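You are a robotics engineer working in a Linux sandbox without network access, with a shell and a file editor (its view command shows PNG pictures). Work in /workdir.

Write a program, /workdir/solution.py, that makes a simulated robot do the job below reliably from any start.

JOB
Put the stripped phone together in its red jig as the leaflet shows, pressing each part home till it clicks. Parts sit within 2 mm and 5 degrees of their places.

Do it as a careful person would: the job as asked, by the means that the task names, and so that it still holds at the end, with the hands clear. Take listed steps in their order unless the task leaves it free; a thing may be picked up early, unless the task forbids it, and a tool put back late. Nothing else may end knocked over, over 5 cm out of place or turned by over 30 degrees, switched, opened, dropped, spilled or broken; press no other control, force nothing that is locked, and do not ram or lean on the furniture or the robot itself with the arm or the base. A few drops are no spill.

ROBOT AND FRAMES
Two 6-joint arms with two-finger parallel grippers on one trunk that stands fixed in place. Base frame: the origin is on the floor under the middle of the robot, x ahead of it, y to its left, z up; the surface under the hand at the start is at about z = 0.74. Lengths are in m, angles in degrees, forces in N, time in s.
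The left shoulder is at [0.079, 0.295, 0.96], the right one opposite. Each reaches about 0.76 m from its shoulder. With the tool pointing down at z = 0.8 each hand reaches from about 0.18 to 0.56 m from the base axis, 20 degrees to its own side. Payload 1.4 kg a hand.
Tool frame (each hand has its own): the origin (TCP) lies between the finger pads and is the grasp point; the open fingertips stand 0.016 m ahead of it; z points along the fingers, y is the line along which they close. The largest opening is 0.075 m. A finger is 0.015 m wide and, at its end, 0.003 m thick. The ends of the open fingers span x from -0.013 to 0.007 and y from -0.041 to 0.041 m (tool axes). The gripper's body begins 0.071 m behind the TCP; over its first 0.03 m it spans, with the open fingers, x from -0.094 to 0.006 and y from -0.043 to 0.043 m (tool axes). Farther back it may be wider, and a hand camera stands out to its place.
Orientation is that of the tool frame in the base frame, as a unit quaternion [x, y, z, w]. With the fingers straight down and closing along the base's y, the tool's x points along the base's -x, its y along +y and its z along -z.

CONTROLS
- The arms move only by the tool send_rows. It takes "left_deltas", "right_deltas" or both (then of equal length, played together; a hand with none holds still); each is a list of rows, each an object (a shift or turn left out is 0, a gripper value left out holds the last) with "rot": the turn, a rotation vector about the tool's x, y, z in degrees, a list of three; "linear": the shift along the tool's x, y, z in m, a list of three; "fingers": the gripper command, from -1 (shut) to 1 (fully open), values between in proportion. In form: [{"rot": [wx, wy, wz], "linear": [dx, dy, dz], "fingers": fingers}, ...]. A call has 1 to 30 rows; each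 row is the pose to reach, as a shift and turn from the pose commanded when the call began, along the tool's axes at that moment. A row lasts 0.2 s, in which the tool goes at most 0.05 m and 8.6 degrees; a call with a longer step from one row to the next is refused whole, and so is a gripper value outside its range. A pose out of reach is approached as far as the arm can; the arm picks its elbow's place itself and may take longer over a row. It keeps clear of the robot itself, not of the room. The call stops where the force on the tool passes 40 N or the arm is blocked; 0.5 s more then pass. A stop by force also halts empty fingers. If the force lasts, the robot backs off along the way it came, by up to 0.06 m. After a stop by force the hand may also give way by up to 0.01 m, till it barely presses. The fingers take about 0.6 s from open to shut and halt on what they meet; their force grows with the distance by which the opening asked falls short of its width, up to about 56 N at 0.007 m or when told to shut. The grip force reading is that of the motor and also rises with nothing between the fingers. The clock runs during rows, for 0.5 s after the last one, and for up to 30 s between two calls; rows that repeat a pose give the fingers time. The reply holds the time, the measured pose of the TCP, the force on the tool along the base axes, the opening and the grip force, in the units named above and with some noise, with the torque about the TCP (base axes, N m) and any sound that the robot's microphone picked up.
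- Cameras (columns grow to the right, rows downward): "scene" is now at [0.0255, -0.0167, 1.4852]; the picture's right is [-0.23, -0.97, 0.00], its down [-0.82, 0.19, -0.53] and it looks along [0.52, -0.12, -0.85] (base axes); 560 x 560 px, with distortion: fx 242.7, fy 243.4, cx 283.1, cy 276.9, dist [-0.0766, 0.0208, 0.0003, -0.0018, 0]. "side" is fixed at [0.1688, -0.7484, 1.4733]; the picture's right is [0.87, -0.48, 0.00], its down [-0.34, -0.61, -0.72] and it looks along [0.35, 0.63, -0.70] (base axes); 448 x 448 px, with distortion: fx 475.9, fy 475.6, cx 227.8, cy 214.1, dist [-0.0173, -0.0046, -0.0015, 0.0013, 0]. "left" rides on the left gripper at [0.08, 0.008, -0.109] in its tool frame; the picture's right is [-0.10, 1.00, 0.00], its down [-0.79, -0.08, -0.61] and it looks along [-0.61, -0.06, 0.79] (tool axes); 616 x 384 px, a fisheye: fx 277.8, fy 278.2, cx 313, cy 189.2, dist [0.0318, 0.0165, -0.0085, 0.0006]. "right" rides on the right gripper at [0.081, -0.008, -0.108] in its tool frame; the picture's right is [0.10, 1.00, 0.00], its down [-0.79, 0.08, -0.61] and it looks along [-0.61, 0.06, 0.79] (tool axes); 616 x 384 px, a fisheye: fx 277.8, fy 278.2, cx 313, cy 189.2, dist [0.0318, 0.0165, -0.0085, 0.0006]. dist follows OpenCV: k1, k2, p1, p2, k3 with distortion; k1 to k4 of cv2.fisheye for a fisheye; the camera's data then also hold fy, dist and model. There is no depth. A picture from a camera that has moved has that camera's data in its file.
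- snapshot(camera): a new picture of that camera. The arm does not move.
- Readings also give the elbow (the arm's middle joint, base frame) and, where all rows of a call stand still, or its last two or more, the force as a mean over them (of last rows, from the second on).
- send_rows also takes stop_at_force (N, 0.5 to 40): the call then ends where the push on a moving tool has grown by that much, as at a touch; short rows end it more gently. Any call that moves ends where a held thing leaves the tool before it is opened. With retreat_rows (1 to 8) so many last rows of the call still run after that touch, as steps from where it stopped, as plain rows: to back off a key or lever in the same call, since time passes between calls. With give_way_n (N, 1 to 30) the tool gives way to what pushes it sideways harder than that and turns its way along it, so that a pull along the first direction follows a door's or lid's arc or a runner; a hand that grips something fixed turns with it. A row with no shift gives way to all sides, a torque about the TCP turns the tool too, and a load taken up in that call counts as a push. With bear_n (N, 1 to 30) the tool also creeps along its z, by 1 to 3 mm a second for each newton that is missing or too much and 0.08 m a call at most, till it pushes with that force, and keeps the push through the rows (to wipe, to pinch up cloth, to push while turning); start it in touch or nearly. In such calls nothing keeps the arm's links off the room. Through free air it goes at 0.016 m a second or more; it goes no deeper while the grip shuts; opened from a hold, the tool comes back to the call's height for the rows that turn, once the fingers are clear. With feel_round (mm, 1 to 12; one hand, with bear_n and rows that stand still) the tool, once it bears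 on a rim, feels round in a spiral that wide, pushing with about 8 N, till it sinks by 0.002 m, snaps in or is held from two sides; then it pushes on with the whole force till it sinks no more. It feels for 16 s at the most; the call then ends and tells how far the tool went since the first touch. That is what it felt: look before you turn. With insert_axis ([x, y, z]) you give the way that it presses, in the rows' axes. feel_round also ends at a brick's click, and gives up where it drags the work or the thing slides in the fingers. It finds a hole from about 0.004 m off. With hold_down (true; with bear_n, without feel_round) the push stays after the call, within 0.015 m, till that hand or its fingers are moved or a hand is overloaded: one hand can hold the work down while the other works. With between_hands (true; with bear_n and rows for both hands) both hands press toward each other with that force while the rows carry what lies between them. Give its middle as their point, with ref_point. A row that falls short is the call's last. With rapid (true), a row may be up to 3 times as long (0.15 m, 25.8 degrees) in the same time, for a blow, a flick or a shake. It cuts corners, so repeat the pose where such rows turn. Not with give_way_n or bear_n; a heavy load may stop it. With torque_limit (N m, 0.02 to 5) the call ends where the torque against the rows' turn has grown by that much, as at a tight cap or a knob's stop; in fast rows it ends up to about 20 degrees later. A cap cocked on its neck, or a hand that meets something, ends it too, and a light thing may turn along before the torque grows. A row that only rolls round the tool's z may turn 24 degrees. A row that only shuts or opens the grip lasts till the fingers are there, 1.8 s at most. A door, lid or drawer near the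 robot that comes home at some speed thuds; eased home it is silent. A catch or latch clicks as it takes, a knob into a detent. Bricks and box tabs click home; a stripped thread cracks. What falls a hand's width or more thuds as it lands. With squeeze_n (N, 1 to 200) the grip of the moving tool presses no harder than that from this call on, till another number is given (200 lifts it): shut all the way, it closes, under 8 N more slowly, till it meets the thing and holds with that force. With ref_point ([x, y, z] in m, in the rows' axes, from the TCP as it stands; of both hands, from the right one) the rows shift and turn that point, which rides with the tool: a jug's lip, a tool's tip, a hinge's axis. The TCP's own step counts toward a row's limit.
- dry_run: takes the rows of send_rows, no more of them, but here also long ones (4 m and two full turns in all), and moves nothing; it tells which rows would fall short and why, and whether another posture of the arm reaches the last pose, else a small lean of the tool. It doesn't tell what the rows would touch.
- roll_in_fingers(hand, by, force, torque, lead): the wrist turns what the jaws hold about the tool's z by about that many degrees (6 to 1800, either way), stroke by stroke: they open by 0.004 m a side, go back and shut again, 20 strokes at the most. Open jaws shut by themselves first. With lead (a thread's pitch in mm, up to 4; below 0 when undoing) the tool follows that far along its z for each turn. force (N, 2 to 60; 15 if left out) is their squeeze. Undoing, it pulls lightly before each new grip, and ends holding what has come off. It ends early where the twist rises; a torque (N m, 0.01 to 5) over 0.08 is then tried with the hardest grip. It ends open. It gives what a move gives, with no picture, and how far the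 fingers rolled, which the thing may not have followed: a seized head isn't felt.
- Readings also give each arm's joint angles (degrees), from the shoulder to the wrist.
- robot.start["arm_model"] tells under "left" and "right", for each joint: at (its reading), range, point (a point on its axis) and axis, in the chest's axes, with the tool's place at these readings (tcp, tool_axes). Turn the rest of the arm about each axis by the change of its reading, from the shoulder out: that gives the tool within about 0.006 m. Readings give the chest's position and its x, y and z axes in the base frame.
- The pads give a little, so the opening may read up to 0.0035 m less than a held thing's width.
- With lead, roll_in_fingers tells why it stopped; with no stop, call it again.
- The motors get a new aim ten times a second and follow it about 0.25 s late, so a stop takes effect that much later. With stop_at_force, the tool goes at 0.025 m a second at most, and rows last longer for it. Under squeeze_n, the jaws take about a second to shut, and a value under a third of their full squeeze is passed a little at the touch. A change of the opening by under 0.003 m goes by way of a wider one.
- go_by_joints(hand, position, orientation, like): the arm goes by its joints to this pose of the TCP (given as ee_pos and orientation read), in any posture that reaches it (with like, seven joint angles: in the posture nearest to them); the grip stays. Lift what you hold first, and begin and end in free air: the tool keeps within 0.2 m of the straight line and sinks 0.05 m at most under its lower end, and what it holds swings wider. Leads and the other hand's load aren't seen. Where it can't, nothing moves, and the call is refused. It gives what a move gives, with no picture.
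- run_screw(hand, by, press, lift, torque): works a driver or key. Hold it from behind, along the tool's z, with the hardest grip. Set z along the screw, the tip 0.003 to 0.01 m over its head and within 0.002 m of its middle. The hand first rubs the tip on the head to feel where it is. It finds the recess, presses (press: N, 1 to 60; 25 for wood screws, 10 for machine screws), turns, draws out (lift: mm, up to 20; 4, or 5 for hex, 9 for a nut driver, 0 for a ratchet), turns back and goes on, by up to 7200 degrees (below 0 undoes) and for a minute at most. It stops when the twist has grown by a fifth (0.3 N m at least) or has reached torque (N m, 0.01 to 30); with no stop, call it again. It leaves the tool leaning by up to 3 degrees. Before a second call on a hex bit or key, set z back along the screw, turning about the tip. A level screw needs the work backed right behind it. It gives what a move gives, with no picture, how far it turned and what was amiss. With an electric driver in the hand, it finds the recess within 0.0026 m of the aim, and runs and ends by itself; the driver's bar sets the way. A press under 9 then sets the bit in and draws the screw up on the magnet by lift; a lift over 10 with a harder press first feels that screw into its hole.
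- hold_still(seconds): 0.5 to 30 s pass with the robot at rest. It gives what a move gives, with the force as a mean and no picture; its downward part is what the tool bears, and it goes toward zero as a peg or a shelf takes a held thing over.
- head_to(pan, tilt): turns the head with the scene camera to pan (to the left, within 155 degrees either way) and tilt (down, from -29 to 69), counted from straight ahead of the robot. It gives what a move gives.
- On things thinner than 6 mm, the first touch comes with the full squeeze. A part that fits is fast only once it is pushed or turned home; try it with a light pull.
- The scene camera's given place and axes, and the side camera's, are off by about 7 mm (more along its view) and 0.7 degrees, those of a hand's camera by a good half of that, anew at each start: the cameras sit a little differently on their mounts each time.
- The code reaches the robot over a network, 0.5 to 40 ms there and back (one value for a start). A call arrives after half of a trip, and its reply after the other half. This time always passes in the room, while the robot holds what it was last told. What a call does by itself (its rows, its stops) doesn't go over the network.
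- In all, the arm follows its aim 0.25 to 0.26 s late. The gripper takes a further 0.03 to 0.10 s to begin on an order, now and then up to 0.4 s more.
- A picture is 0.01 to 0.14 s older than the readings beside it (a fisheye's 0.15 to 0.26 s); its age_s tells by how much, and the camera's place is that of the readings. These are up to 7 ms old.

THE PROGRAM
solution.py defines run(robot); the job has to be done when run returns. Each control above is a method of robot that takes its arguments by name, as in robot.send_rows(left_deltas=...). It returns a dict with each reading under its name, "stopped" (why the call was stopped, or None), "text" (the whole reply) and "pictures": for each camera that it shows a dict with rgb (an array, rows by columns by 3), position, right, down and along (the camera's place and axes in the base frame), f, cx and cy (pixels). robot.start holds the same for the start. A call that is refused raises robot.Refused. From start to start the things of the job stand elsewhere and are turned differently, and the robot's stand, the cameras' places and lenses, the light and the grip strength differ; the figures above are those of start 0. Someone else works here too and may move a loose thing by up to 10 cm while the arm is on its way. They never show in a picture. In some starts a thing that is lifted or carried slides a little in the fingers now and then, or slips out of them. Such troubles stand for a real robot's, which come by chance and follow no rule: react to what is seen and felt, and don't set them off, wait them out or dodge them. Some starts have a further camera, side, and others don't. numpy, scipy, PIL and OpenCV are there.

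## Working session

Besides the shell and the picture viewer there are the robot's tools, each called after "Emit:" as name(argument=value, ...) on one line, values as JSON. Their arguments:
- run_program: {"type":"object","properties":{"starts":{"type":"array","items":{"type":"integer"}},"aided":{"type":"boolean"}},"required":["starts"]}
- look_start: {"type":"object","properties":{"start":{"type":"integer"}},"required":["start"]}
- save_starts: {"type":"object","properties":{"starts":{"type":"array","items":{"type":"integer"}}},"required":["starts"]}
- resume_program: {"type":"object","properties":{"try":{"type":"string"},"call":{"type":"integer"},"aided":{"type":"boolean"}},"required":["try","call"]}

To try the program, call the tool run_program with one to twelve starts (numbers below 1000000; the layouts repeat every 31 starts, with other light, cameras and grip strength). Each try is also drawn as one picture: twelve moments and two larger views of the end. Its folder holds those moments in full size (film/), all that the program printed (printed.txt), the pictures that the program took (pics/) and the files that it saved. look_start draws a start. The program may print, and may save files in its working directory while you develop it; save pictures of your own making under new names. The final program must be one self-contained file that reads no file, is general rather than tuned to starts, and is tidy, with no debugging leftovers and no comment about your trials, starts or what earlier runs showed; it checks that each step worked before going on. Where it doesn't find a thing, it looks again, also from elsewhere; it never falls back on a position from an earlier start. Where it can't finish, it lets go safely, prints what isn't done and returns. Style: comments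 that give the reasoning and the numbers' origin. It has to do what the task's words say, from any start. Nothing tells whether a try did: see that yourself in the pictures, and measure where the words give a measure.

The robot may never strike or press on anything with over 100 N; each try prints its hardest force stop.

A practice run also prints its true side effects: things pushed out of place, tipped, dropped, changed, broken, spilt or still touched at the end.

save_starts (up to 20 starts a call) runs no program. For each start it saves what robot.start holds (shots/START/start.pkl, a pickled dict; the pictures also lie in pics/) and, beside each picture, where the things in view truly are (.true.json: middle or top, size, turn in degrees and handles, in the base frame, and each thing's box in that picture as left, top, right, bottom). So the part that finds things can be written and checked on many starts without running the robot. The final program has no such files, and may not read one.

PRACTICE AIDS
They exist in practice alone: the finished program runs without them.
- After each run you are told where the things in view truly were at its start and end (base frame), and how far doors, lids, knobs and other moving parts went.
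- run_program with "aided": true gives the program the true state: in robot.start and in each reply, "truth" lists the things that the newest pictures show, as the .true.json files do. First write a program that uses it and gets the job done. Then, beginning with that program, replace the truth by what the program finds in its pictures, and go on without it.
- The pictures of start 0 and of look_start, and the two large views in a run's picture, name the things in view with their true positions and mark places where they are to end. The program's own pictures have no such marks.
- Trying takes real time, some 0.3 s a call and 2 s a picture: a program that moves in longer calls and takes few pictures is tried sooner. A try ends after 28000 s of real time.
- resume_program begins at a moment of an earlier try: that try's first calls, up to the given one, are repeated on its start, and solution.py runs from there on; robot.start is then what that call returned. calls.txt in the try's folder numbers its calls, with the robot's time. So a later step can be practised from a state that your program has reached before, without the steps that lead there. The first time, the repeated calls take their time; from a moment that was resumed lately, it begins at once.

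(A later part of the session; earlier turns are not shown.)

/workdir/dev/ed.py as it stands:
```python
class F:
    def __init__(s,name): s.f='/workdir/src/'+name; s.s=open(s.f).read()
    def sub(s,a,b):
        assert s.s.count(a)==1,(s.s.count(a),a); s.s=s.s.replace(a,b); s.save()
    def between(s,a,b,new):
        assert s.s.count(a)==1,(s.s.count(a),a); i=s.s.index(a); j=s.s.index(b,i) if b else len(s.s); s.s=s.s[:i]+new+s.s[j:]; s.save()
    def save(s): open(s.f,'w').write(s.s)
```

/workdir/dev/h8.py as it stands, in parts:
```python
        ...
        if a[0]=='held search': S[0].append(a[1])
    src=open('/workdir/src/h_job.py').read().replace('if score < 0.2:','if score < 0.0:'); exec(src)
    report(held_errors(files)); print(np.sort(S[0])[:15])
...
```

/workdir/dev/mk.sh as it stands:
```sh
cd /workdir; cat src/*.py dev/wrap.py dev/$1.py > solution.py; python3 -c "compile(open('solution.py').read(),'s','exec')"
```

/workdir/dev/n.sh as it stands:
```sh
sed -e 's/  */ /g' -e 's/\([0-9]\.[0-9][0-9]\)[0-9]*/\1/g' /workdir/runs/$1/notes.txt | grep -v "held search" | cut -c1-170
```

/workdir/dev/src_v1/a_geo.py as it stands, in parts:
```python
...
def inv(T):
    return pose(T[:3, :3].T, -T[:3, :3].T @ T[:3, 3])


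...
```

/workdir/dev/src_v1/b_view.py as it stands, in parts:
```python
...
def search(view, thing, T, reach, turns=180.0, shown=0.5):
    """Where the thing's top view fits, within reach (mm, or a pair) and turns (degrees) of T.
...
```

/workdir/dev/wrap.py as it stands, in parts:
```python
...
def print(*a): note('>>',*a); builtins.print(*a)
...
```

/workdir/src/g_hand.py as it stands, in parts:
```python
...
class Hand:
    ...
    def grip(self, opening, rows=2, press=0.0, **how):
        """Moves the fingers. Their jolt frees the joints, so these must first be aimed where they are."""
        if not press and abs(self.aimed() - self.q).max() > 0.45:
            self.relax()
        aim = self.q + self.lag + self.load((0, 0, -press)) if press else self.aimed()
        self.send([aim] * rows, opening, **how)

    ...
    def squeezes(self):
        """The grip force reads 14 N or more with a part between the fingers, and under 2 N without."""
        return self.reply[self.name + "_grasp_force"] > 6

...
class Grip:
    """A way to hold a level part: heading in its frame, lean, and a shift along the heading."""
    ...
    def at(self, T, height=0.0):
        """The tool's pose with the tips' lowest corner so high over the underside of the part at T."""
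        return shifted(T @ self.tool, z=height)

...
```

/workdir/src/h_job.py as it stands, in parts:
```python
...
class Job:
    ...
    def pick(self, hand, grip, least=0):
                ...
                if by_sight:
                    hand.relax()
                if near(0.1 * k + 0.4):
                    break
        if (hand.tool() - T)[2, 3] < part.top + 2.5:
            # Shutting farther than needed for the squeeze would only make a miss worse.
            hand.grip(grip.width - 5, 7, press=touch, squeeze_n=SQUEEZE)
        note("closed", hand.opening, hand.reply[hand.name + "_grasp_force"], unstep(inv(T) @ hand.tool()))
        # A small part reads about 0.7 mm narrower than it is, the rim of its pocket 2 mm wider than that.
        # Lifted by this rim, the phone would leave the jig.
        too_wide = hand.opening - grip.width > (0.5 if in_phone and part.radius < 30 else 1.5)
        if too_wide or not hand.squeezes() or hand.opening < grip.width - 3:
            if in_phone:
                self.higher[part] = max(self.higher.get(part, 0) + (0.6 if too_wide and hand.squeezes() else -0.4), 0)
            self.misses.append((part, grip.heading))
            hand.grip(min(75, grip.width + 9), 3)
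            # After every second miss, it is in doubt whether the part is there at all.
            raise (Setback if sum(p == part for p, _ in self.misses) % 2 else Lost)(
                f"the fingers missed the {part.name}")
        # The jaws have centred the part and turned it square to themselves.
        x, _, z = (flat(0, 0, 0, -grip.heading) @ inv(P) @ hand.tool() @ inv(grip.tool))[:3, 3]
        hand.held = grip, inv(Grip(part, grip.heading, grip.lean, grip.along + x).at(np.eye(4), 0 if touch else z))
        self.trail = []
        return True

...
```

Emit:
resume_program(try="030_start79", call=211, aided=true)

```text
start 79: the program ran to its end; ended at 1046 s after 258 calls; force stops 0; side effects: hs board is still touched; picture: runs/036_start79/film.png
truly, at the start (base frame, m): main camera middle [0.459, 0.048, 0.755], turned -69.0 degrees; green main board middle [0.488, 0.125, 0.755], turned -69.0 degrees; copper shield middle [0.591, 0.032, 0.754], turned -69.0 degrees; vibration motor middle [0.437, 0.106, 0.755], turned -69.0 degrees; blue charging board middle [0.532, 0.009, 0.754], turned -69.0 degrees; black loudspeaker middle [0.547, 0.148, 0.755], turned -69.0 degrees; white phone battery middle [0.492, -0.294, 0.755], turned -112.0 degrees; orange flex strip middle [0.452, -0.392, 0.754], turned -112.0 degrees; black board cover middle [0.568, 0.089, 0.756], turned -69.0 degrees; silver inner frame middle [0.554, -0.375, 0.756], turned -112.0 degrees; grey back panel middle [0.642, -0.412, 0.754], turned -112.0 degrees; twin lens bezel middle [0.51, 0.067, 0.754], turned -69.0 degrees; small parts rest middle [0.517, 0.07, 0.746], turned -69.0 degrees; bare chassis middle [0.578, -0.14, 0.75], turned -90.0 degrees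; large parts rest middle [0.557, -0.377, 0.746], turned -112.0 degrees
truly, at the end (base frame, m): main camera middle [0.56, -0.084, 0.753], turned -90.0 degrees; macro camera middle [0.56, -0.1, 0.753], turned -88.0 degrees; green main board middle [0.586, -0.095, 0.752], turned -90.0 degrees; copper shield middle [0.59, -0.089, 0.755], turned -91.0 degrees; vibration motor middle [0.38, 0.151, 0.755], turned -79.0 degrees; blue charging board middle [0.456, 0.04, 0.754], turned -79.0 degrees; black loudspeaker middle [0.495, 0.174, 0.755], turned -79.0 degrees; white phone battery middle [0.492, -0.294, 0.755], turned -112.0 degrees; orange flex strip middle [0.452, -0.392, 0.754], turned -112.0 degrees; black board cover middle [0.505, 0.113, 0.756], turned -79.0 degrees; silver inner frame middle [0.554, -0.375, 0.756], turned -112.0 degrees; grey back panel middle [0.642, -0.412, 0.754], turned -112.0 degrees; twin lens bezel middle [0.444, 0.101, 0.754], turned -79.0 degrees; bare chassis middle [0.578, -0.14, 0.75], turned -90.0 degrees; small parts rest middle [0.452, 0.102, 0.746], turned -79.0 degrees; orange plug middle [0.479, 0.523, 0.745], turned -90.0 degrees
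```

```bash
cd /workdir; cp dev/final_v1.py solution.py; sh dev/n.sh 036_start79 | grep "=====\|closed\|>>\|CHASSIS\|heard\| fit \|relay" | cut -c1-110
```

```text
 ===== (0, 4.5) []
 fit [ 0.25 1.54 -2.67] 13.8 tilt [0. 0.12] TRUTH [-0.4 1.3 0. ] tilt 2 z [14. 17.]
 closed 19.0 16.8 [ 0.35 -0.65 -1.05 0.35 -0.55 0.17]
 >> the fingers missed the copper shield
 ===== (0, 4.5) [0.6]
 fit [ 0.12 -2.46 1.95] 13.8 tilt [0. 0.13] TRUTH [-0.4 1.3 0. ] tilt 2 z [14. 17.]
 closed 19.3 16.6 [ 0.38 -0.23 -0. 0.42 -0.25 -0.21]
 >> the fingers missed the copper shield
 ===== (0, -4.5) [1.2]
 fit [-0.52 -0.22 1.18] 13.8 tilt [0. 0.11] TRUTH [-0.4 1.3 0. ] tilt 2 z [14. 17.]
 closed 19.40 16.0 [ 1.76 -0.9 -0.22 0.15 0.06 -0.05]
 >> the fingers missed the copper shield
 ===== (0, 4.5) [1.79]
 fit [ 0.37 -0.04 -1.58] 13.8 tilt [0. 0.14] TRUTH [-0.4 1.3 0. ] tilt 2 z [14. 17.]
 closed 16.9 17.0 [ 0.52 -1.55 0.18 -0.19 0.09 0.03]
 fit [-0.43 -1.95 1.64] 13.8 tilt [0. 0.04] TRUTH [-1.4 2.3 0. ] tilt 0 z [14. 16.]
 ===== (4, 0) [1.79]
 fit [ 0.52 -0.5 -2.67] 13.8 tilt [0. 0.13] TRUTH [-1.4 2.3 0. ] tilt 0 z [14. 16.]
 closed 12.8 0.1 [-1.43 -0.81 -0.77 0.02 -0.17 0.21]
 >> the fingers missed the copper shield
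 ===== (-4, 0) [1.4]
 fit [ 2.58 1.12 -4.19] 13.8 tilt [0. 0.22] TRUTH [ 1.6 3.3 -5. ] tilt 0 z [14. 16.]
 closed 18.9 16.5 [-2.12 -0.04 0.97 0.56 0.01 0.16]
 fit [-0.03 1.61 -2.05] 12.0 tilt [0. 0.15] TRUTH [-4.4 0.3 -2. ] tilt 2 z [13. 16.]
 ===== (0, 5) [1.4]
 fit [-0.1 -1.01 0.42] 13.8 tilt [0. 0.09] TRUTH [-4.4 0.3 -2. ] tilt 2 z [13. 16.]
 closed 19.0 16.8 [-1.08 -0.57 0.07 0.38 0.04 0.2 ]
 fit [-0.44 -0.21 0.93] 13.8 tilt [0. 0.05] TRUTH [0.6 4.3 0. ] tilt 0 z [14. 16.]
 ===== (3.5, 3.5) [1.4]
 fit [ 0.67 0.49 -0.28] 13.8 tilt [0. 0.07] TRUTH [0.6 4.3 0. ] tilt 0 z [14. 16.]
 closed 19.40 16.5 [ 1.57 1.35 -3.17 -0.58 0.29 -0.2 ]
 fit [-1.02 -0.07 -2.07] 13.8 tilt [0. 0.04] TRUTH [ 3.6 2.3 -3. ] tilt 0 z [14. 16.]
 ===== (0, -4) [1.4]
 fit [ 0.96 0.23 -0.23] 13.8 tilt [0. 0.02] TRUTH [ 3.6 2.3 -3. ] tilt 0 z [14. 16.]
 closed 18.8 15.9 [-2.5 0.5 0.94 -0.11 0.05 0.03]
 fit [-0.35 -0.09 -0.6 ] 13.8 tilt [0. 0.07] TRUTH [ 0.6 -4.7 0. ] tilt 0 z [14. 16.]
 ===== (0, 4.5) [1.4]
 fit [ 0.79 -0.28 0.4 ] 13.8 tilt [0. 0.1] TRUTH [ 0.6 -4.7 0. ] tilt 0 z [14. 16.]
 closed 19.09 16.8 [-1.35 -1.8 1.28 0.58 -0.13 0.1 ]
 fit [-0.69 -1.35 1.16] 13.8 tilt [0. 0.04] TRUTH [0.6 3.3 0. ] tilt 0 z [14. 16.]
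 ===== (0, 4) [1.4]
 fit [ 0.7 0.34 -0.01] 13.8 tilt [0. 0.1] TRUTH [0.6 3.3 0. ] tilt 0 z [14. 16.]
 closed 18.8 16.8 [-1.14 -1.92 2.43 0.11 0.17 -0.06]
 fit [0.04 1.43 0.72] 12.0 tilt [0. 0.06] TRUTH [-0.4 4.3 -1. ] tilt 2 z [13. 16.]
 ===== (0, 4) [1.4]
 fit [-0.01 1.29 -0.25] 12.0 tilt [0. 0.06] TRUTH [-0.4 4.3 -1. ] tilt 2 z [13. 16.]
 closed 19.2 16.2 [-1.98 -2.05 0.19 -0.03 -0.79 0.29]
 >> the fingers missed the copper shield
 ===== (0, 4) [2.0]
 fit [ 0.39 0.24 -1.72] 12.0 tilt [0. 0.12] TRUTH [ 0.6 4.3 -1. ] tilt 2 z [13. 16.]
 closed 19.2 15.6 [-0.44 -0.75 -0.89 -0.37 -0.32 -0.07]
 >> the fingers missed the copper shield
 ===== (0, 0) [2.6]
 fit [ 0.2 -3.37 0.74] 13.8 tilt [0. 0.07] TRUTH [ 0.6 4.3 -1. ] tilt 2 z [13. 16.]
 closed 20.9 15.3 [-0.86 -4.5 3.46 0.57 0.54 0.19]
 >> the fingers missed the copper shield
 ===== (0, 0) [3.2]
 fit [-0.26 -4.15 -0.07] 13.8 tilt [0. 0.02] TRUTH [-0.4 0.3 -1. ] tilt 0 z [14. 16.]
 closed 21.2 15.7 [-1.42 -1.31 3.71 0.05 0.13 0.24]
 >> the fingers missed the copper shield
```

```bash
cd /workdir; python3 - <<'E'
exec(open('/workdir/dev/ed.py').read())
h=F('h_job.py')
h.between('''        # A small part reads about 0.7 mm narrower''','''            # After every second miss''','''        # A small part reads about 0.7 mm narrower than it is, and the rim of its pocket 2 mm wider than that.
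        too_wide = hand.opening - grip.width > (0.5 if in_phone and part.radius < 30 else 1.5)
        if too_wide or not hand.squeezes() or hand.opening < grip.width - 3:
            on_rim = in_phone and too_wide and hand.squeezes()
            hand.grip(min(75, grip.width + 9), 3)
            # Lifted by that rim, the phone would leave the jig.
            self.higher[part] = max(self.higher.get(part, 0) + (0.8 if on_rim else -0.5), 0)
            if on_rim and self.higher[part] < 2.5:
                return False
            self.misses.append((part, grip.heading))
''')
h.sub("self.higher[part] = max(self.higher.get(part, 0) + (0.8 if on_rim else -0.5), 0)","self.higher[part] = np.clip(self.higher.get(part, 0) + (0.8 if on_rim else -0.5), 0, 2.5)")
E
sed -n '/    def pick/,/    def on_post/p' src/h_job.py | tail -32; sh dev/mk.sh e7; python3 - <<'E'
import glob,re
# which layouts have the jig at x=578
for f in sorted(glob.glob('/workdir/runs/02[1-6]*/notes.txt')):
    m=re.search(r'overview jig \[\s*(\S+)\s+([^\s\]]+)',open(f).read())
    if m: print(int(f.split('start')[1].split('/')[0])%31,round(float(m.group(1))),end='; ')
E
```

```text
            return norm(miss[:2]) < 1.6 + more and abs(miss[2]) < (0.5 if in_phone else 0.9) + more + touch
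        for k in range(10 if by_sight else 3):
            hand.arrive(T, press=touch)
            if near(0.1 * k):
                if by_sight:
                    hand.relax()
                if near(0.1 * k + 0.4):
                    break
        if (hand.tool() - T)[2, 3] < part.top + 2.5:
            # Shutting farther than needed for the squeeze would only make a miss worse.
            hand.grip(grip.width - 5, 7, press=touch, squeeze_n=SQUEEZE)
        note("closed", hand.opening, hand.reply[hand.name + "_grasp_force"], unstep(inv(T) @ hand.tool()))
        # A small part reads about 0.7 mm narrower than it is, and the rim of its pocket 2 mm wider than that.
        too_wide = hand.opening - grip.width > (0.5 if in_phone and part.radius < 30 else 1.5)
        if too_wide or not hand.squeezes() or hand.opening < grip.width - 3:
            on_rim = in_phone and too_wide and hand.squeezes()
            hand.grip(min(75, grip.width + 9), 3)
            # Lifted by that rim, the phone would leave the jig.
            self.higher[part] = np.clip(self.higher.get(part, 0) + (0.8 if on_rim else -0.5), 0, 2.5)
            if on_rim and self.higher[part] < 2.5:
                return False
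            self.misses.append((part, grip.heading))
            # After every second miss, it is in doubt whether the part is there at all.
            raise (Setback if sum(p == part for p, _ in self.misses) % 2 else Lost)(
                f"the fingers missed the {part.name}")
        # The jaws have centred the part and turned it square to themselves.
        x, _, z = (flat(0, 0, 0, -grip.heading) @ inv(P) @ hand.tool() @ inv(grip.tool))[:3, 3]
        hand.held = grip, inv(Grip(part, grip.heading, grip.lean, grip.along + x).at(np.eye(4), 0 if touch else z))
        self.trail = []
        return True

    def on_post(self, part):
1 482; 14 587; 17 599; 2 536; 20 527; 25 560; 3 488; 4 488; 5 527; 6 482; 1 482; 14 587; 16 491; 17 599; 20 527; 25 560; 26 530; 3 488; 4 488; 6 482; 0 497; 12 494; 14 587; 19 482; 2 533; 24 470; 25 560; 28 473; 4 488; 9 482; 2 542; 6 470; 7 518; 9 482; 12 479; 14 581; 15 488; 25 578; 27 482; 30 479; 
```

```bash
cd /workdir; python3 - <<'E'
exec(open('/workdir/dev/ed.py').read())
h=F('h_job.py')
h.sub('''        hand.held = grip, inv(Grip(part, grip.heading, grip.lean, grip.along + x).at(np.eye(4), 0 if touch else z))
''','''        z = 0 if touch else min(z, part.top - 0.7)
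        hand.held = grip, inv(Grip(part, grip.heading, grip.lean, grip.along + x).at(np.eye(4), z))
''')
h.sub('''        # The jaws have centred the part and turned it square to themselves.
''','''        # The jaws have centred the part and turned it square to themselves; to hold it, they reach under its top.
''')
E
sh dev/mk.sh e7
```

```text
(no output)
```

Emit:
run_program(starts=[83,84,85,91,76,87,110,82,88,64], aided=true)

```text
start 83: the program ran to its end; ended at 1018 s after 404 calls; force stops 0; side effects: none; picture: runs/037_start83/film.png
truly, at the start (base frame, m): main camera middle [0.405, 0.182, 0.755], turned -88.0 degrees; macro camera middle [0.408, 0.12, 0.755], turned -88.0 degrees; green main board middle [0.457, 0.246, 0.755], turned -88.0 degrees; copper shield middle [0.526, 0.125, 0.754], turned -88.0 degrees; vibration motor middle [0.403, 0.244, 0.755], turned -88.0 degrees; blue charging board middle [0.462, 0.122, 0.754], turned -88.0 degrees; black loudspeaker middle [0.521, 0.249, 0.755], turned -88.0 degrees; white phone battery middle [0.396, -0.337, 0.755], turned -77.0 degrees; orange flex strip middle [0.42, -0.44, 0.754], turned -77.0 degrees; black board cover middle [0.521, 0.187, 0.756], turned -88.0 degrees; silver inner frame middle [0.493, -0.368, 0.756], turned -77.0 degrees; grey back panel middle [0.587, -0.346, 0.754], turned -77.0 degrees; twin lens bezel middle [0.459, 0.184, 0.754], turned -88.0 degrees; small parts rest middle [0.467, 0.185, 0.746], turned -88.0 degrees; bare chassis middle [0.528, -0.09, 0.75], turned -90.0 degrees; orange plug middle [0.429, 0.573, 0.745], turned -90.0 degrees
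truly, at the end (base frame, m): green main board middle [0.536, -0.045, 0.752], turned -90.0 degrees; copper shield middle [0.54, -0.039, 0.754], turned -89.0 degrees; blue charging board middle [0.525, -0.144, 0.752], turned -89.0 degrees; black loudspeaker middle [0.545, -0.144, 0.753], turned -90.0 degrees; white phone battery middle [0.528, -0.099, 0.753], turned -89.0 degrees; orange flex strip middle [0.525, -0.099, 0.754], turned -89.0 degrees; black board cover middle [0.528, -0.045, 0.754], turned -90.0 degrees; silver inner frame middle [0.528, -0.09, 0.754], turned -89.0 degrees; grey back panel middle [0.528, -0.09, 0.758], turned -90.0 degrees; twin lens bezel middle [0.51, -0.042, 0.76], turned -89.0 degrees; large parts rest middle [0.497, -0.367, 0.746], turned -77.0 degrees; small parts rest middle [0.467, 0.185, 0.746], turned -88.0 degrees; orange plug middle [0.429, 0.573, 0.745], turned -90.0 degrees; bare chassis middle [0.528, -0.09, 0.75], turned -90.0 degrees; microscope head middle [0.56, -0.67, 0.818], turned -90.0 degrees
All parts have clicked home.

start 84: the program ran to its end; ended at 911 s after 396 calls; force stops 0; side effects: none; picture: runs/037_start84/film.png
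truly, at the start (base frame, m): macro camera middle [0.44, 0.04, 0.755], turned -86.0 degrees; green main board middle [0.486, 0.167, 0.755], turned -86.0 degrees; copper shield middle [0.558, 0.047, 0.754], turned -86.0 degrees; vibration motor middle [0.432, 0.163, 0.755], turned -86.0 degrees; blue charging board middle [0.494, 0.043, 0.754], turned -86.0 degrees; black loudspeaker middle [0.55, 0.171, 0.755], turned -86.0 degrees; white phone battery middle [0.436, -0.301, 0.755], turned -105.0 degrees; orange flex strip middle [0.407, -0.403, 0.754], turned -105.0 degrees; black board cover middle [0.552, 0.109, 0.756], turned -86.0 degrees; silver inner frame middle [0.507, -0.374, 0.756], turned -105.0 degrees; grey back panel middle [0.599, -0.399, 0.754], turned -105.0 degrees; twin lens bezel middle [0.49, 0.105, 0.754], turned -86.0 degrees; bare chassis middle [0.478, -0.14, 0.75], turned -90.0 degrees; small parts rest middle [0.498, 0.105, 0.746], turned -86.0 degrees; orange plug middle [0.379, 0.523, 0.745], turned -90.0 degrees
truly, at the end (base frame, m): green main board middle [0.486, -0.095, 0.752], turned -91.0 degrees; copper shield middle [0.49, -0.089, 0.754], turned -90.0 degrees; blue charging board middle [0.474, -0.194, 0.752], turned -90.0 degrees; black loudspeaker middle [0.495, -0.194, 0.753], turned -90.0 degrees; white phone battery middle [0.478, -0.149, 0.753], turned -90.0 degrees; orange flex strip middle [0.475, -0.149, 0.754], turned -90.0 degrees; black board cover middle [0.478, -0.095, 0.754], turned -90.0 degrees; silver inner frame middle [0.478, -0.14, 0.754], turned -90.0 degrees; grey back panel middle [0.478, -0.14, 0.758], turned -90.0 degrees; twin lens bezel middle [0.46, -0.092, 0.76], turned -90.0 degrees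; large parts rest middle [0.487, -0.38, 0.746], turned -88.0 degrees; orange plug middle [0.379, 0.523, 0.745], turned -90.0 degrees; bare chassis middle [0.478, -0.14, 0.75], turned -90.0 degrees; small parts rest middle [0.493, 0.105, 0.746], turned -88.0 degrees; microscope head middle [0.51, -0.72, 0.818], turned -90.0 degrees
All parts have clicked home.

start 85: the program ran to its end; ended at 853 s after 365 calls; force stops 0; side effects: none; picture: runs/037_start85/film.png
truly, at the start (base frame, m): main camera middle [0.421, 0.184, 0.755], turned -125.0 degrees; macro camera middle [0.386, 0.133, 0.755], turned -125.0 degrees; green main board middle [0.501, 0.204, 0.755], turned -125.0 degrees; copper shield middle [0.483, 0.065, 0.754], turned -125.0 degrees; vibration motor middle [0.456, 0.235, 0.755], turned -125.0 degrees; blue charging board middle [0.43, 0.102, 0.754], turned -125.0 degrees; black loudspeaker middle [0.553, 0.167, 0.755], turned -125.0 degrees; white phone battery middle [0.317, -0.362, 0.755], turned -79.0 degrees; orange flex strip middle [0.338, -0.466, 0.754], turned -79.0 degrees; black board cover middle [0.517, 0.118, 0.756], turned -125.0 degrees; silver inner frame middle [0.414, -0.396, 0.756], turned -79.0 degrees; grey back panel middle [0.508, -0.377, 0.754], turned -79.0 degrees; twin lens bezel middle [0.466, 0.153, 0.754], turned -125.0 degrees; small parts rest middle [0.472, 0.148, 0.746], turned -125.0 degrees; bare chassis middle [0.478, -0.14, 0.75], turned -90.0 degrees; orange plug middle [0.379, 0.523, 0.745], turned -90.0 degrees
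truly, at the end (base frame, m): main camera middle [0.46, -0.084, 0.753], turned -91.0 degrees; green main board middle [0.486, -0.095, 0.752], turned -90.0 degrees; copper shield middle [0.49, -0.089, 0.754], turned -90.0 degrees; blue charging board middle [0.474, -0.194, 0.752], turned -90.0 degrees; black loudspeaker middle [0.495, -0.194, 0.753], turned -88.0 degrees; white phone battery middle [0.478, -0.149, 0.753], turned -90.0 degrees; orange flex strip middle [0.475, -0.149, 0.754], turned -90.0 degrees; black board cover middle [0.478, -0.095, 0.754], turned -90.0 degrees; silver inner frame middle [0.478, -0.14, 0.754], turned -90.0 degrees; grey back panel middle [0.478, -0.14, 0.758], turned -90.0 degrees; twin lens bezel middle [0.46, -0.092, 0.76], turned -91.0 degrees; large parts rest middle [0.418, -0.395, 0.746], turned -79.0 degrees; orange plug middle [0.379, 0.523, 0.745], turned -90.0 degrees; bare chassis middle [0.478, -0.14, 0.75], turned -90.0 degrees; small parts rest middle [0.472, 0.148, 0.746], turned -125.0 degrees; phone leaflet middle [0.737, -0.159, 0.873], turned -91.0 degrees
All parts have clicked home.

start 91: the program ran to its end; ended at 863 s after 356 calls; force stops 0; side effects: none; picture: runs/037_start91/film.png
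truly, at the start (base frame, m): main camera middle [0.383, 0.133, 0.755], turned -112.0 degrees; macro camera middle [0.359, 0.075, 0.755], turned -112.0 degrees; green main board middle [0.456, 0.17, 0.755], turned -112.0 degrees; copper shield middle [0.468, 0.031, 0.754], turned -112.0 degrees; vibration motor middle [0.406, 0.19, 0.755], turned -112.0 degrees; blue charging board middle [0.409, 0.055, 0.754], turned -112.0 degrees; black loudspeaker middle [0.515, 0.146, 0.755], turned -112.0 degrees; white phone battery middle [0.336, -0.305, 0.755], turned -91.0 degrees; orange flex strip middle [0.335, -0.411, 0.754], turned -91.0 degrees; black board cover middle [0.49, 0.089, 0.756], turned -112.0 degrees; silver inner frame middle [0.423, -0.358, 0.756], turned -91.0 degrees; grey back panel middle [0.519, -0.359, 0.754], turned -91.0 degrees; twin lens bezel middle [0.433, 0.112, 0.754], turned -112.0 degrees; small parts rest middle [0.44, 0.109, 0.746], turned -112.0 degrees; bare chassis middle [0.478, -0.14, 0.75], turned -90.0 degrees; large parts rest middle [0.427, -0.358, 0.746], turned -91.0 degrees
truly, at the end (base frame, m): main camera middle [0.46, -0.084, 0.753], turned -90.0 degrees; green main board middle [0.486, -0.095, 0.752], turned -90.0 degrees; copper shield middle [0.49, -0.089, 0.754], turned -91.0 degrees; vibration motor middle [0.457, -0.194, 0.752], turned -90.0 degrees; blue charging board middle [0.474, -0.194, 0.752], turned -90.0 degrees; black loudspeaker middle [0.495, -0.194, 0.753], turned -91.0 degrees; white phone battery middle [0.478, -0.149, 0.753], turned -90.0 degrees; orange flex strip middle [0.475, -0.149, 0.754], turned -90.0 degrees; black board cover middle [0.478, -0.095, 0.754], turned -91.0 degrees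; silver inner frame middle [0.478, -0.14, 0.754], turned -90.0 degrees; grey back panel middle [0.478, -0.14, 0.758], turned -90.0 degrees; twin lens bezel middle [0.459, -0.093, 0.76], turned -90.0 degrees; large parts rest middle [0.427, -0.358, 0.746], turned -91.0 degrees; orange plug middle [0.379, 0.523, 0.745], turned -90.0 degrees; small parts rest middle [0.44, 0.11, 0.746], turned -112.0 degrees; bare chassis middle [0.478, -0.14, 0.75], turned -90.0 degrees
Setback: the right arm stopped: stopped in row 1 (right hand): the held thing left the tool; the commanded pose is now the measured one.
All parts have clicked home.

start 76: the program ran to its end; ended at 1016 s after 416 calls; force stops 0; side effects: none; picture: runs/037_start76/film.png
truly, at the start (base frame, m): main camera middle [0.446, 0.053, 0.755], turned -74.0 degrees; green main board middle [0.481, 0.127, 0.755], turned -74.0 degrees; copper shield middle [0.576, 0.025, 0.754], turned -74.0 degrees; blue charging board middle [0.514, 0.008, 0.754], turned -74.0 degrees; black loudspeaker middle [0.543, 0.144, 0.755], turned -74.0 degrees; white phone battery middle [0.519, -0.308, 0.755], turned -116.0 degrees; orange flex strip middle [0.471, -0.403, 0.754], turned -116.0 degrees; black board cover middle [0.557, 0.084, 0.756], turned -74.0 degrees; silver inner frame middle [0.574, -0.394, 0.756], turned -116.0 degrees; grey back panel middle [0.66, -0.437, 0.754], turned -116.0 degrees; twin lens bezel middle [0.498, 0.068, 0.754], turned -74.0 degrees; small parts rest middle [0.505, 0.07, 0.746], turned -74.0 degrees; bare chassis middle [0.578, -0.14, 0.75], turned -90.0 degrees
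truly, at the end (base frame, m): main camera middle [0.56, -0.084, 0.753], turned -91.0 degrees; green main board middle [0.586, -0.095, 0.752], turned -90.0 degrees; copper shield middle [0.59, -0.089, 0.754], turned -90.0 degrees; blue charging board middle [0.574, -0.194, 0.752], turned -92.0 degrees; black loudspeaker middle [0.595, -0.194, 0.753], turned -91.0 degrees; white phone battery middle [0.578, -0.149, 0.753], turned -91.0 degrees; orange flex strip middle [0.575, -0.149, 0.754], turned -91.0 degrees; black board cover middle [0.578, -0.095, 0.754], turned -91.0 degrees; silver inner frame middle [0.578, -0.14, 0.754], turned -91.0 degrees; grey back panel middle [0.578, -0.14, 0.758], turned -90.0 degrees; twin lens bezel middle [0.56, -0.092, 0.76], turned -90.0 degrees; large parts rest middle [0.562, -0.392, 0.746], turned -118.0 degrees; bare chassis middle [0.578, -0.14, 0.75], turned -90.0 degrees; small parts rest middle [0.496, 0.072, 0.746], turned -75.0 degrees
All parts have clicked home.

start 87: the program ran to its end; ended at 1109 s after 453 calls; force stops 0; side effects: none; picture: runs/037_start87/film.png
truly, at the start (base frame, m): main camera middle [0.465, 0.055, 0.755], turned -60.0 degrees; green main board middle [0.481, 0.136, 0.755], turned -60.0 degrees; copper shield middle [0.598, 0.06, 0.754], turned -60.0 degrees; vibration motor middle [0.434, 0.109, 0.755], turned -60.0 degrees; blue charging board middle [0.543, 0.028, 0.754], turned -60.0 degrees; black loudspeaker middle [0.536, 0.168, 0.755], turned -60.0 degrees; white phone battery middle [0.582, -0.336, 0.755], turned -99.0 degrees; orange flex strip middle [0.566, -0.441, 0.754], turned -99.0 degrees; black board cover middle [0.565, 0.113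, 0.756], turned -60.0 degrees; silver inner frame middle [0.661, -0.401, 0.756], turned -99.0 degrees; grey back panel middle [0.756, -0.415, 0.754], turned -99.0 degrees; twin lens bezel middle [0.512, 0.082, 0.754], turned -60.0 degrees; bare chassis middle [0.578, -0.14, 0.75], turned -90.0 degrees; small parts rest middle [0.519, 0.086, 0.746], turned -60.0 degrees
truly, at the end (base frame, m): main camera middle [0.56, -0.084, 0.753], turned -90.0 degrees; green main board middle [0.586, -0.095, 0.752], turned -90.0 degrees; copper shield middle [0.59, -0.089, 0.754], turned -90.0 degrees; blue charging board middle [0.574, -0.194, 0.752], turned -90.0 degrees; black loudspeaker middle [0.595, -0.194, 0.753], turned -90.0 degrees; white phone battery middle [0.578, -0.149, 0.753], turned -90.0 degrees; orange flex strip middle [0.575, -0.149, 0.754], turned -90.0 degrees; black board cover middle [0.578, -0.095, 0.754], turned -91.0 degrees; silver inner frame middle [0.578, -0.14, 0.754], turned -91.0 degrees; grey back panel middle [0.578, -0.14, 0.758], turned -90.0 degrees; twin lens bezel middle [0.56, -0.092, 0.76], turned -90.0 degrees; orange plug middle [0.479, 0.523, 0.745], turned -90.0 degrees; small parts rest middle [0.514, 0.095, 0.746], turned -60.0 degrees; bare chassis middle [0.578, -0.14, 0.75], turned -90.0 degrees; large parts rest middle [0.647, -0.405, 0.746], turned -100.0 degrees
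All parts have clicked home.

start 110: the program ran to its end; ended at 1145 s after 468 calls; force stops 0; side effects: none; picture: runs/037_start110/film.png
truly, at the start (base frame, m): main camera middle [0.459, 0.048, 0.755], turned -69.0 degrees; green main board middle [0.488, 0.125, 0.755], turned -69.0 degrees; copper shield middle [0.591, 0.032, 0.754], turned -69.0 degrees; vibration motor middle [0.437, 0.106, 0.755], turned -69.0 degrees; blue charging board middle [0.532, 0.009, 0.754], turned -69.0 degrees; black loudspeaker middle [0.547, 0.148, 0.755], turned -69.0 degrees; white phone battery middle [0.492, -0.294, 0.755], turned -112.0 degrees; orange flex strip middle [0.452, -0.392, 0.754], turned -112.0 degrees; black board cover middle [0.568, 0.089, 0.756], turned -69.0 degrees; silver inner frame middle [0.554, -0.375, 0.756], turned -112.0 degrees; grey back panel middle [0.643, -0.412, 0.754], turned -112.0 degrees; twin lens bezel middle [0.51, 0.067, 0.754], turned -69.0 degrees; small parts rest middle [0.517, 0.07, 0.746], turned -69.0 degrees; bare chassis middle [0.578, -0.14, 0.75], turned -90.0 degrees; orange plug middle [0.479, 0.523, 0.745], turned -90.0 degrees; large parts rest middle [0.557, -0.377, 0.746], turned -112.0 degrees
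truly, at the end (base frame, m): main camera middle [0.56, -0.084, 0.753], turned -90.0 degrees; green main board middle [0.586, -0.095, 0.752], turned -90.0 degrees; copper shield middle [0.59, -0.089, 0.754], turned -90.0 degrees; blue charging board middle [0.574, -0.194, 0.752], turned -90.0 degrees; black loudspeaker middle [0.595, -0.194, 0.753], turned -90.0 degrees; white phone battery middle [0.578, -0.149, 0.753], turned -90.0 degrees; orange flex strip middle [0.575, -0.149, 0.754], turned -90.0 degrees; black board cover middle [0.578, -0.095, 0.754], turned -90.0 degrees; silver inner frame middle [0.578, -0.14, 0.754], turned -90.0 degrees; grey back panel middle [0.578, -0.14, 0.758], turned -89.0 degrees; twin lens bezel middle [0.559, -0.092, 0.76], turned -88.0 degrees; large parts rest middle [0.543, -0.377, 0.746], turned -116.0 degrees; orange plug middle [0.479, 0.523, 0.745], turned -90.0 degrees; bare chassis middle [0.578, -0.14, 0.75], turned -90.0 degrees; small parts rest middle [0.504, 0.077, 0.746], turned -71.0 degrees
Setback: the right arm stopped: stopped in row 7 (right hand): the held thing left the tool; the commanded pose is now the measured one.
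Not sure: a part popped out and wasn't heard to go home again.

start 82: the program ran to its end; ended at 982 s after 398 calls; force stops 0; side effects: none; picture: runs/037_start82/film.png
truly, at the start (base frame, m): main camera middle [0.439, 0.156, 0.755], turned -112.0 degrees; macro camera middle [0.415, 0.099, 0.755], turned -112.0 degrees; green main board middle [0.512, 0.193, 0.755], turned -112.0 degrees; copper shield middle [0.524, 0.054, 0.754], turned -112.0 degrees; vibration motor middle [0.462, 0.214, 0.755], turned -112.0 degrees; blue charging board middle [0.465, 0.078, 0.754], turned -112.0 degrees; black loudspeaker middle [0.571, 0.169, 0.755], turned -112.0 degrees; white phone battery middle [0.512, -0.301, 0.755], turned -88.0 degrees; orange flex strip middle [0.515, -0.407, 0.754], turned -88.0 degrees; black board cover middle [0.546, 0.112, 0.756], turned -112.0 degrees; silver inner frame middle [0.601, -0.351, 0.756], turned -88.0 degrees; grey back panel middle [0.697, -0.348, 0.754], turned -88.0 degrees; twin lens bezel middle [0.489, 0.136, 0.754], turned -112.0 degrees; small parts rest middle [0.496, 0.133, 0.746], turned -112.0 degrees; orange plug middle [0.429, 0.523, 0.745], turned -90.0 degrees; large parts rest middle [0.605, -0.35, 0.746], turned -88.0 degrees
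truly, at the end (base frame, m): main camera middle [0.51, -0.084, 0.753], turned -91.0 degrees; green main board middle [0.536, -0.095, 0.752], turned -90.0 degrees; copper shield middle [0.54, -0.089, 0.754], turned -90.0 degrees; blue charging board middle [0.524, -0.194, 0.752], turned -90.0 degrees; black loudspeaker middle [0.545, -0.194, 0.753], turned -90.0 degrees; white phone battery middle [0.528, -0.149, 0.753], turned -90.0 degrees; orange flex strip middle [0.525, -0.149, 0.754], turned -90.0 degrees; black board cover middle [0.528, -0.095, 0.754], turned -90.0 degrees; silver inner frame middle [0.528, -0.14, 0.754], turned -90.0 degrees; grey back panel middle [0.528, -0.14, 0.758], turned -90.0 degrees; twin lens bezel middle [0.51, -0.092, 0.76], turned -90.0 degrees; orange plug middle [0.429, 0.523, 0.745], turned -90.0 degrees; small parts rest middle [0.496, 0.133, 0.746], turned -112.0 degrees; large parts rest middle [0.59, -0.353, 0.746], turned -88.0 degrees; bare chassis middle [0.528, -0.14, 0.75], turned -90.0 degrees
All parts have clicked home.

start 88: the program ran to its end; ended at 1042 s after 429 calls; force stops 0; side effects: none; picture: runs/037_start88/film.png
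truly, at the start (base frame, m): main camera middle [0.439, 0.133, 0.755], turned -82.0 degrees; macro camera middle [0.448, 0.071, 0.755], turned -82.0 degrees; green main board middle [0.484, 0.202, 0.755], turned -82.0 degrees; copper shield middle [0.565, 0.088, 0.754], turned -82.0 degrees; vibration motor middle [0.431, 0.194, 0.755], turned -82.0 degrees; blue charging board middle [0.501, 0.079, 0.754], turned -82.0 degrees; black loudspeaker middle [0.548, 0.21, 0.755], turned -82.0 degrees; white phone battery middle [0.416, -0.29, 0.755], turned -111.0 degrees; orange flex strip middle [0.377, -0.388, 0.754], turned -111.0 degrees; black board cover middle [0.554, 0.149, 0.756], turned -82.0 degrees; silver inner frame middle [0.479, -0.37, 0.756], turned -111.0 degrees; grey back panel middle [0.568, -0.405, 0.754], turned -111.0 degrees; twin lens bezel middle [0.493, 0.14, 0.754], turned -82.0 degrees; small parts rest middle [0.501, 0.141, 0.746], turned -82.0 degrees; bare chassis middle [0.528, -0.09, 0.75], turned -90.0 degrees; orange plug middle [0.429, 0.573, 0.745], turned -90.0 degrees
truly, at the end (base frame, m): main camera middle [0.51, -0.034, 0.753], turned 89.0 degrees; green main board middle [0.536, -0.045, 0.752], turned -90.0 degrees; copper shield middle [0.54, -0.039, 0.754], turned -90.0 degrees; blue charging board middle [0.524, -0.144, 0.752], turned -89.0 degrees; black loudspeaker middle [0.545, -0.144, 0.753], turned -90.0 degrees; white phone battery middle [0.528, -0.099, 0.753], turned -90.0 degrees; orange flex strip middle [0.525, -0.099, 0.754], turned -90.0 degrees; black board cover middle [0.528, -0.045, 0.754], turned -90.0 degrees; silver inner frame middle [0.528, -0.09, 0.754], turned -89.0 degrees; grey back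 panel middle [0.528, -0.09, 0.758], turned -90.0 degrees; twin lens bezel middle [0.51, -0.042, 0.76], turned -90.0 degrees; large parts rest middle [0.483, -0.372, 0.746], turned -111.0 degrees; small parts rest middle [0.501, 0.141, 0.746], turned -82.0 degrees; orange plug middle [0.429, 0.573, 0.745], turned -90.0 degrees; bare chassis middle [0.528, -0.09, 0.75], turned -90.0 degrees; microscope head middle [0.56, -0.67, 0.818], turned -90.0 degrees
Setback: the main camera isn't there.
Setback: the fingers missed the board cover.
All parts have clicked home.

start 64: the program ran to its end; ended at 1021 s after 435 calls; force stops 0; side effects: none; picture: runs/037_start64/film.png
truly, at the start (base frame, m): main camera middle [0.49, 0.05, 0.755], turned -57.0 degrees; macro camera middle [0.524, -0.002, 0.755], turned -57.0 degrees; green main board middle [0.502, 0.132, 0.755], turned -57.0 degrees; copper shield middle [0.623, 0.061, 0.754], turned -57.0 degrees; vibration motor middle [0.457, 0.102, 0.755], turned -57.0 degrees; blue charging board middle [0.569, 0.027, 0.754], turned -57.0 degrees; black loudspeaker middle [0.556, 0.166, 0.755], turned -57.0 degrees; white phone battery middle [0.434, -0.4, 0.755], turned -111.0 degrees; orange flex strip middle [0.395, -0.499, 0.754], turned -111.0 degrees; black board cover middle [0.588, 0.113, 0.756], turned -57.0 degrees; silver inner frame middle [0.497, -0.481, 0.756], turned -111.0 degrees; grey back panel middle [0.586, -0.515, 0.754], turned -111.0 degrees; twin lens bezel middle [0.536, 0.079, 0.754], turned -57.0 degrees; large parts rest middle [0.501, -0.482, 0.746], turned -111.0 degrees; small parts rest middle [0.543, 0.084, 0.746], turned -57.0 degrees; orange plug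 middle [0.429, 0.473, 0.745], turned -90.0 degrees
truly, at the end (base frame, m): main camera middle [0.51, -0.134, 0.753], turned -90.0 degrees; macro camera middle [0.51, -0.15, 0.753], turned -90.0 degrees; green main board middle [0.536, -0.145, 0.752], turned -90.0 degrees; copper shield middle [0.54, -0.139, 0.754], turned -90.0 degrees; vibration motor middle [0.507, -0.244, 0.752], turned -164.0 degrees; blue charging board middle [0.524, -0.244, 0.752], turned -90.0 degrees; black loudspeaker middle [0.545, -0.244, 0.753], turned -90.0 degrees; white phone battery middle [0.528, -0.199, 0.753], turned -90.0 degrees; orange flex strip middle [0.525, -0.199, 0.754], turned -90.0 degrees; black board cover middle [0.528, -0.145, 0.754], turned -90.0 degrees; silver inner frame middle [0.528, -0.19, 0.754], turned -90.0 degrees; grey back panel middle [0.528, -0.19, 0.758], turned -90.0 degrees; twin lens bezel middle [0.51, -0.142, 0.76], turned -90.0 degrees; orange plug middle [0.429, 0.473, 0.745], turned -90.0 degrees; large parts rest middle [0.487, -0.477, 0.746], turned -111.0 degrees; bare chassis middle [0.528, -0.19, 0.75], turned -90.0 degrees
Setback: the right arm stopped: stopped in row 8 (right hand): the held thing left the tool; the commanded pose is now the measured one.
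Setback: the right arm stopped: stopped in row 9 (right hand): the held thing left the tool; the commanded pose is now the measured one.
All parts have clicked home.
```

```bash
cd /workdir; cp dev/final_v1.py solution.py; cat dev/fin2.py | head -30
```

```text
exec(open('/workdir/dev/L.py').read())
import collections
NAMES={MACRO:'macro camera',CAMERA:'main camera',BOARD:'green main board',SHIELD:'copper shield',SPEAKER:'black loudspeaker',CHARGER:'blue charging board',MOTOR:'vibration motor',BATTERY:'white phone battery',FLEX:'orange flex strip',COVER:'black board cover',FRAME:'silver inner frame',PANEL:'grey back panel',BEZEL:'twin lens bezel'}
C=collections.defaultdict(lambda:collections.defaultdict(list))
for run in sys.argv[1:]:
  for d in sorted(glob.glob('/workdir/runs/%s_start*'%run)):
    try: L=load(d.split('/')[-1])
    except Exception: continue
    T={}
    for t,r,c in L:
        for x in r.get('truth') or []: T[x['name']]=x
    ch=T['bare chassis']
    for p,n in NAMES.items():
        if n not in T: continue
        x=T[n]; d3=np.round(1e3*(np.array(x['centre'])-ch['centre'])).astype(int)
        if abs(d3[:2]-carry(flat(0,0,0,-90),p.seat[:3,3])[:2]).max()<6: C[p.name][(*d3[:2].tolist(),*[round(1e3*z-740) for z in x['foot_top_z']],round(x['yaw']),x['tilt'])].append(d.split('/')[-1][1:].replace('_start','_'))
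    del L
for p,v in C.items():
    print(p,[(k,len(r) if len(r)>2 else r) for k,r in sorted(v.items(),key=lambda kv:-len(kv[1]))])
```

```bash
cd /workdir; export OMP_NUM_THREADS=1 OPENBLAS_NUM_THREADS=1; python3 dev/fin2.py 037 | cut -c1-420; sh dev/n.sh 037_start110 | grep -n "=====\|heard\|mend\|>>\|HOME" | cut -c1-120
```

```text
macro camera [((-18, 40, 10, 15, -90, 0), 8), ((-18, 40, 10, 15, 86, 0), ['37_110']), ((-18, 40, 10, 15, -91, 0), ['37_83'])]
main camera [((-18, 56, 10, 15, -90, 0), 6), ((-18, 56, 10, 15, -91, 0), 3), ((-18, 56, 10, 15, 89, 0), ['37_88'])]
main board [((8, 45, 10, 14, -90, 0), 9), ((8, 45, 10, 14, -91, 0), ['37_84'])]
copper shield [((12, 51, 13, 15, -90, 0), 8), ((12, 51, 13, 15, -89, 0), ['37_83']), ((12, 51, 13, 15, -91, 0), ['37_91'])]
loudspeaker [((17, -54, 10, 15, -90, 0), 7), ((17, -54, 10, 15, -91, 0), ['37_76', '37_91']), ((17, -54, 10, 15, -88, 0), ['37_85'])]
charging board [((-4, -54, 10, 13, -90, 0), 7), ((-4, -54, 10, 13, -92, 0), ['37_76']), ((-3, -54, 10, 13, -89, 0), ['37_83']), ((-4, -54, 10, 13, -89, 0), ['37_88'])]
vibration motor [((-21, -54, 10, 14, -88, 0), ['37_110', '37_83']), ((-21, -54, 10, 14, -90, 0), ['37_84', '37_91']), ((-21, -54, 10, 14, -164, 0), ['37_64']), ((-21, -54, 10, 14, -109, 0), ['37_76']), ((-21, -54, 10, 14, -89, 0), ['37_82']), ((-21, -54, 10, 14, -91, 0), ['37_85']), ((-21, -54, 10, 14, -87, 0), ['37_87']), ((-21, -54, 10, 14, -97, 0), ['37_88'])]
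battery [((0, -9, 10, 15, -90, 0), 8), ((0, -9, 10, 15, -91, 0), ['37_76']), ((0, -9, 10, 15, -89, 0), ['37_83'])]
flex strip [((-3, -9, 13, 15, -90, 0), 8), ((-3, -9, 13, 15, -91, 0), ['37_76']), ((-3, -9, 13, 15, -89, 0), ['37_83'])]
board cover [((0, 45, 10, 17, -90, 0), 7), ((0, 45, 10, 17, -91, 0), 3)]
inner frame [((0, 0, 10, 17, -90, 0), 6), ((0, 0, 10, 17, -91, 0), ['37_76', '37_87']), ((0, 0, 10, 17, -89, 0), ['37_83', '37_88'])]
back panel [((0, 0, 17, 19, -90, 0), 9), ((0, 0, 17, 19, -89, 0), ['37_110'])]
lens bezel [((-18, 48, 19, 21, -90, 0), 6), ((-19, 48, 19, 21, -88, 0), ['37_110']), ((-18, 48, 19, 21, -89, 0), ['37_83']), ((-18, 48, 19, 21, -91, 0), ['37_85']), ((-19, 47, 19, 21, -90, 0), ['37_91'])]
12: ===== ['macro camera'] 20 60.2 0
33: >> Setback: the right arm stopped: stopped in row 7 (right hand): the held thing left the tool; the commanded pose i
59: [62 send_rows] ['heard: snap']
61: HOME? ['snap'] TRUTH [ -0.1 -0.2 176. ] tilt 0 z [10. 15.]
62: ===== ['main camera'] 63 156.5 1
91: [91 send_rows] ['heard: snap']
93: HOME? ['snap'] TRUTH [-0.1 -0.2 0. ] tilt 0 z [10. 15.]
94: ===== ['main board'] 92 231.9 2
124: [117 send_rows] ['heard: snap']
126: HOME? ['snap'] TRUTH [-0.2 0.1 0. ] tilt 0 z [10. 14.]
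127: ===== ['copper shield'] 118 304.3 3
172: [162 send_rows] ['heard: snap']
174: HOME? ['snap'] TRUTH [-0.4 0.3 0. ] tilt 0 z [13. 15.]
175: ===== ['loudspeaker'] 163 412.5 4
205: [189 send_rows] ['heard: snap']
207: HOME? ['snap'] TRUTH [0.1 0.4 0. ] tilt 0 z [10. 15.]
208: ===== ['charging board'] 190 486.0 5
239: [218 send_rows] ['heard: snap']
241: HOME? ['snap'] TRUTH [ 0.3 -0.4 0. ] tilt 0 z [10. 13.]
242: ===== ['vibration motor'] 219 561.4 6
281: [254 send_rows] ['heard: snap']
283: HOME? ['snap'] TRUTH [ 0.2 -0.7 2. ] tilt 0 z [10. 14.]
284: ===== ['battery'] 255 646.8 7
308: [276 send_rows] ['heard: snap']
310: HOME? ['snap'] TRUTH [0.1 0. 0. ] tilt 0 z [10. 15.]
311: ===== ['flex strip'] 277 698.4 8
340: [302 send_rows] ['heard: snap']
342: HOME? ['snap'] TRUTH [0. 0.2 0. ] tilt 0 z [13. 15.]
343: ===== ['board cover'] 303 752.2 9
372: [329 send_rows] ['heard: snap']
374: HOME? ['snap'] TRUTH [-0.2 0. 0. ] tilt 0 z [10. 17.]
375: ===== ['inner frame'] 330 827.0 10
409: [360 send_rows] ['heard: snap']
411: [361 send_rows] ['heard: pop']
419: [368 send_rows] ['heard: snap']
421: HOME? ['snap', 'pop', 'snap'] TRUTH [ 0. -1. -1.] tilt 1 z [10. 18.]
422: ===== ['back panel'] 369 896.0 11
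450: [398 send_rows] ['heard: snap']
452: HOME? ['snap'] TRUTH [ 0. -1. 0.] tilt 1 z [17. 20.]
453: ===== ['lens bezel'] 399 965.3 12
480: [421 send_rows] ['heard: pop']
486: [426 send_rows] ['heard: snap']
488: HOME? ['pop', 'snap'] TRUTH [ 0. -0.2 1. ] tilt 0 z [20. 22.]
489: mend back panel
498: mend lens bezel
505: ===== [] 445 1089.9 12
516: >> Not sure: a part popped out and wasn't heard to go home again.
```

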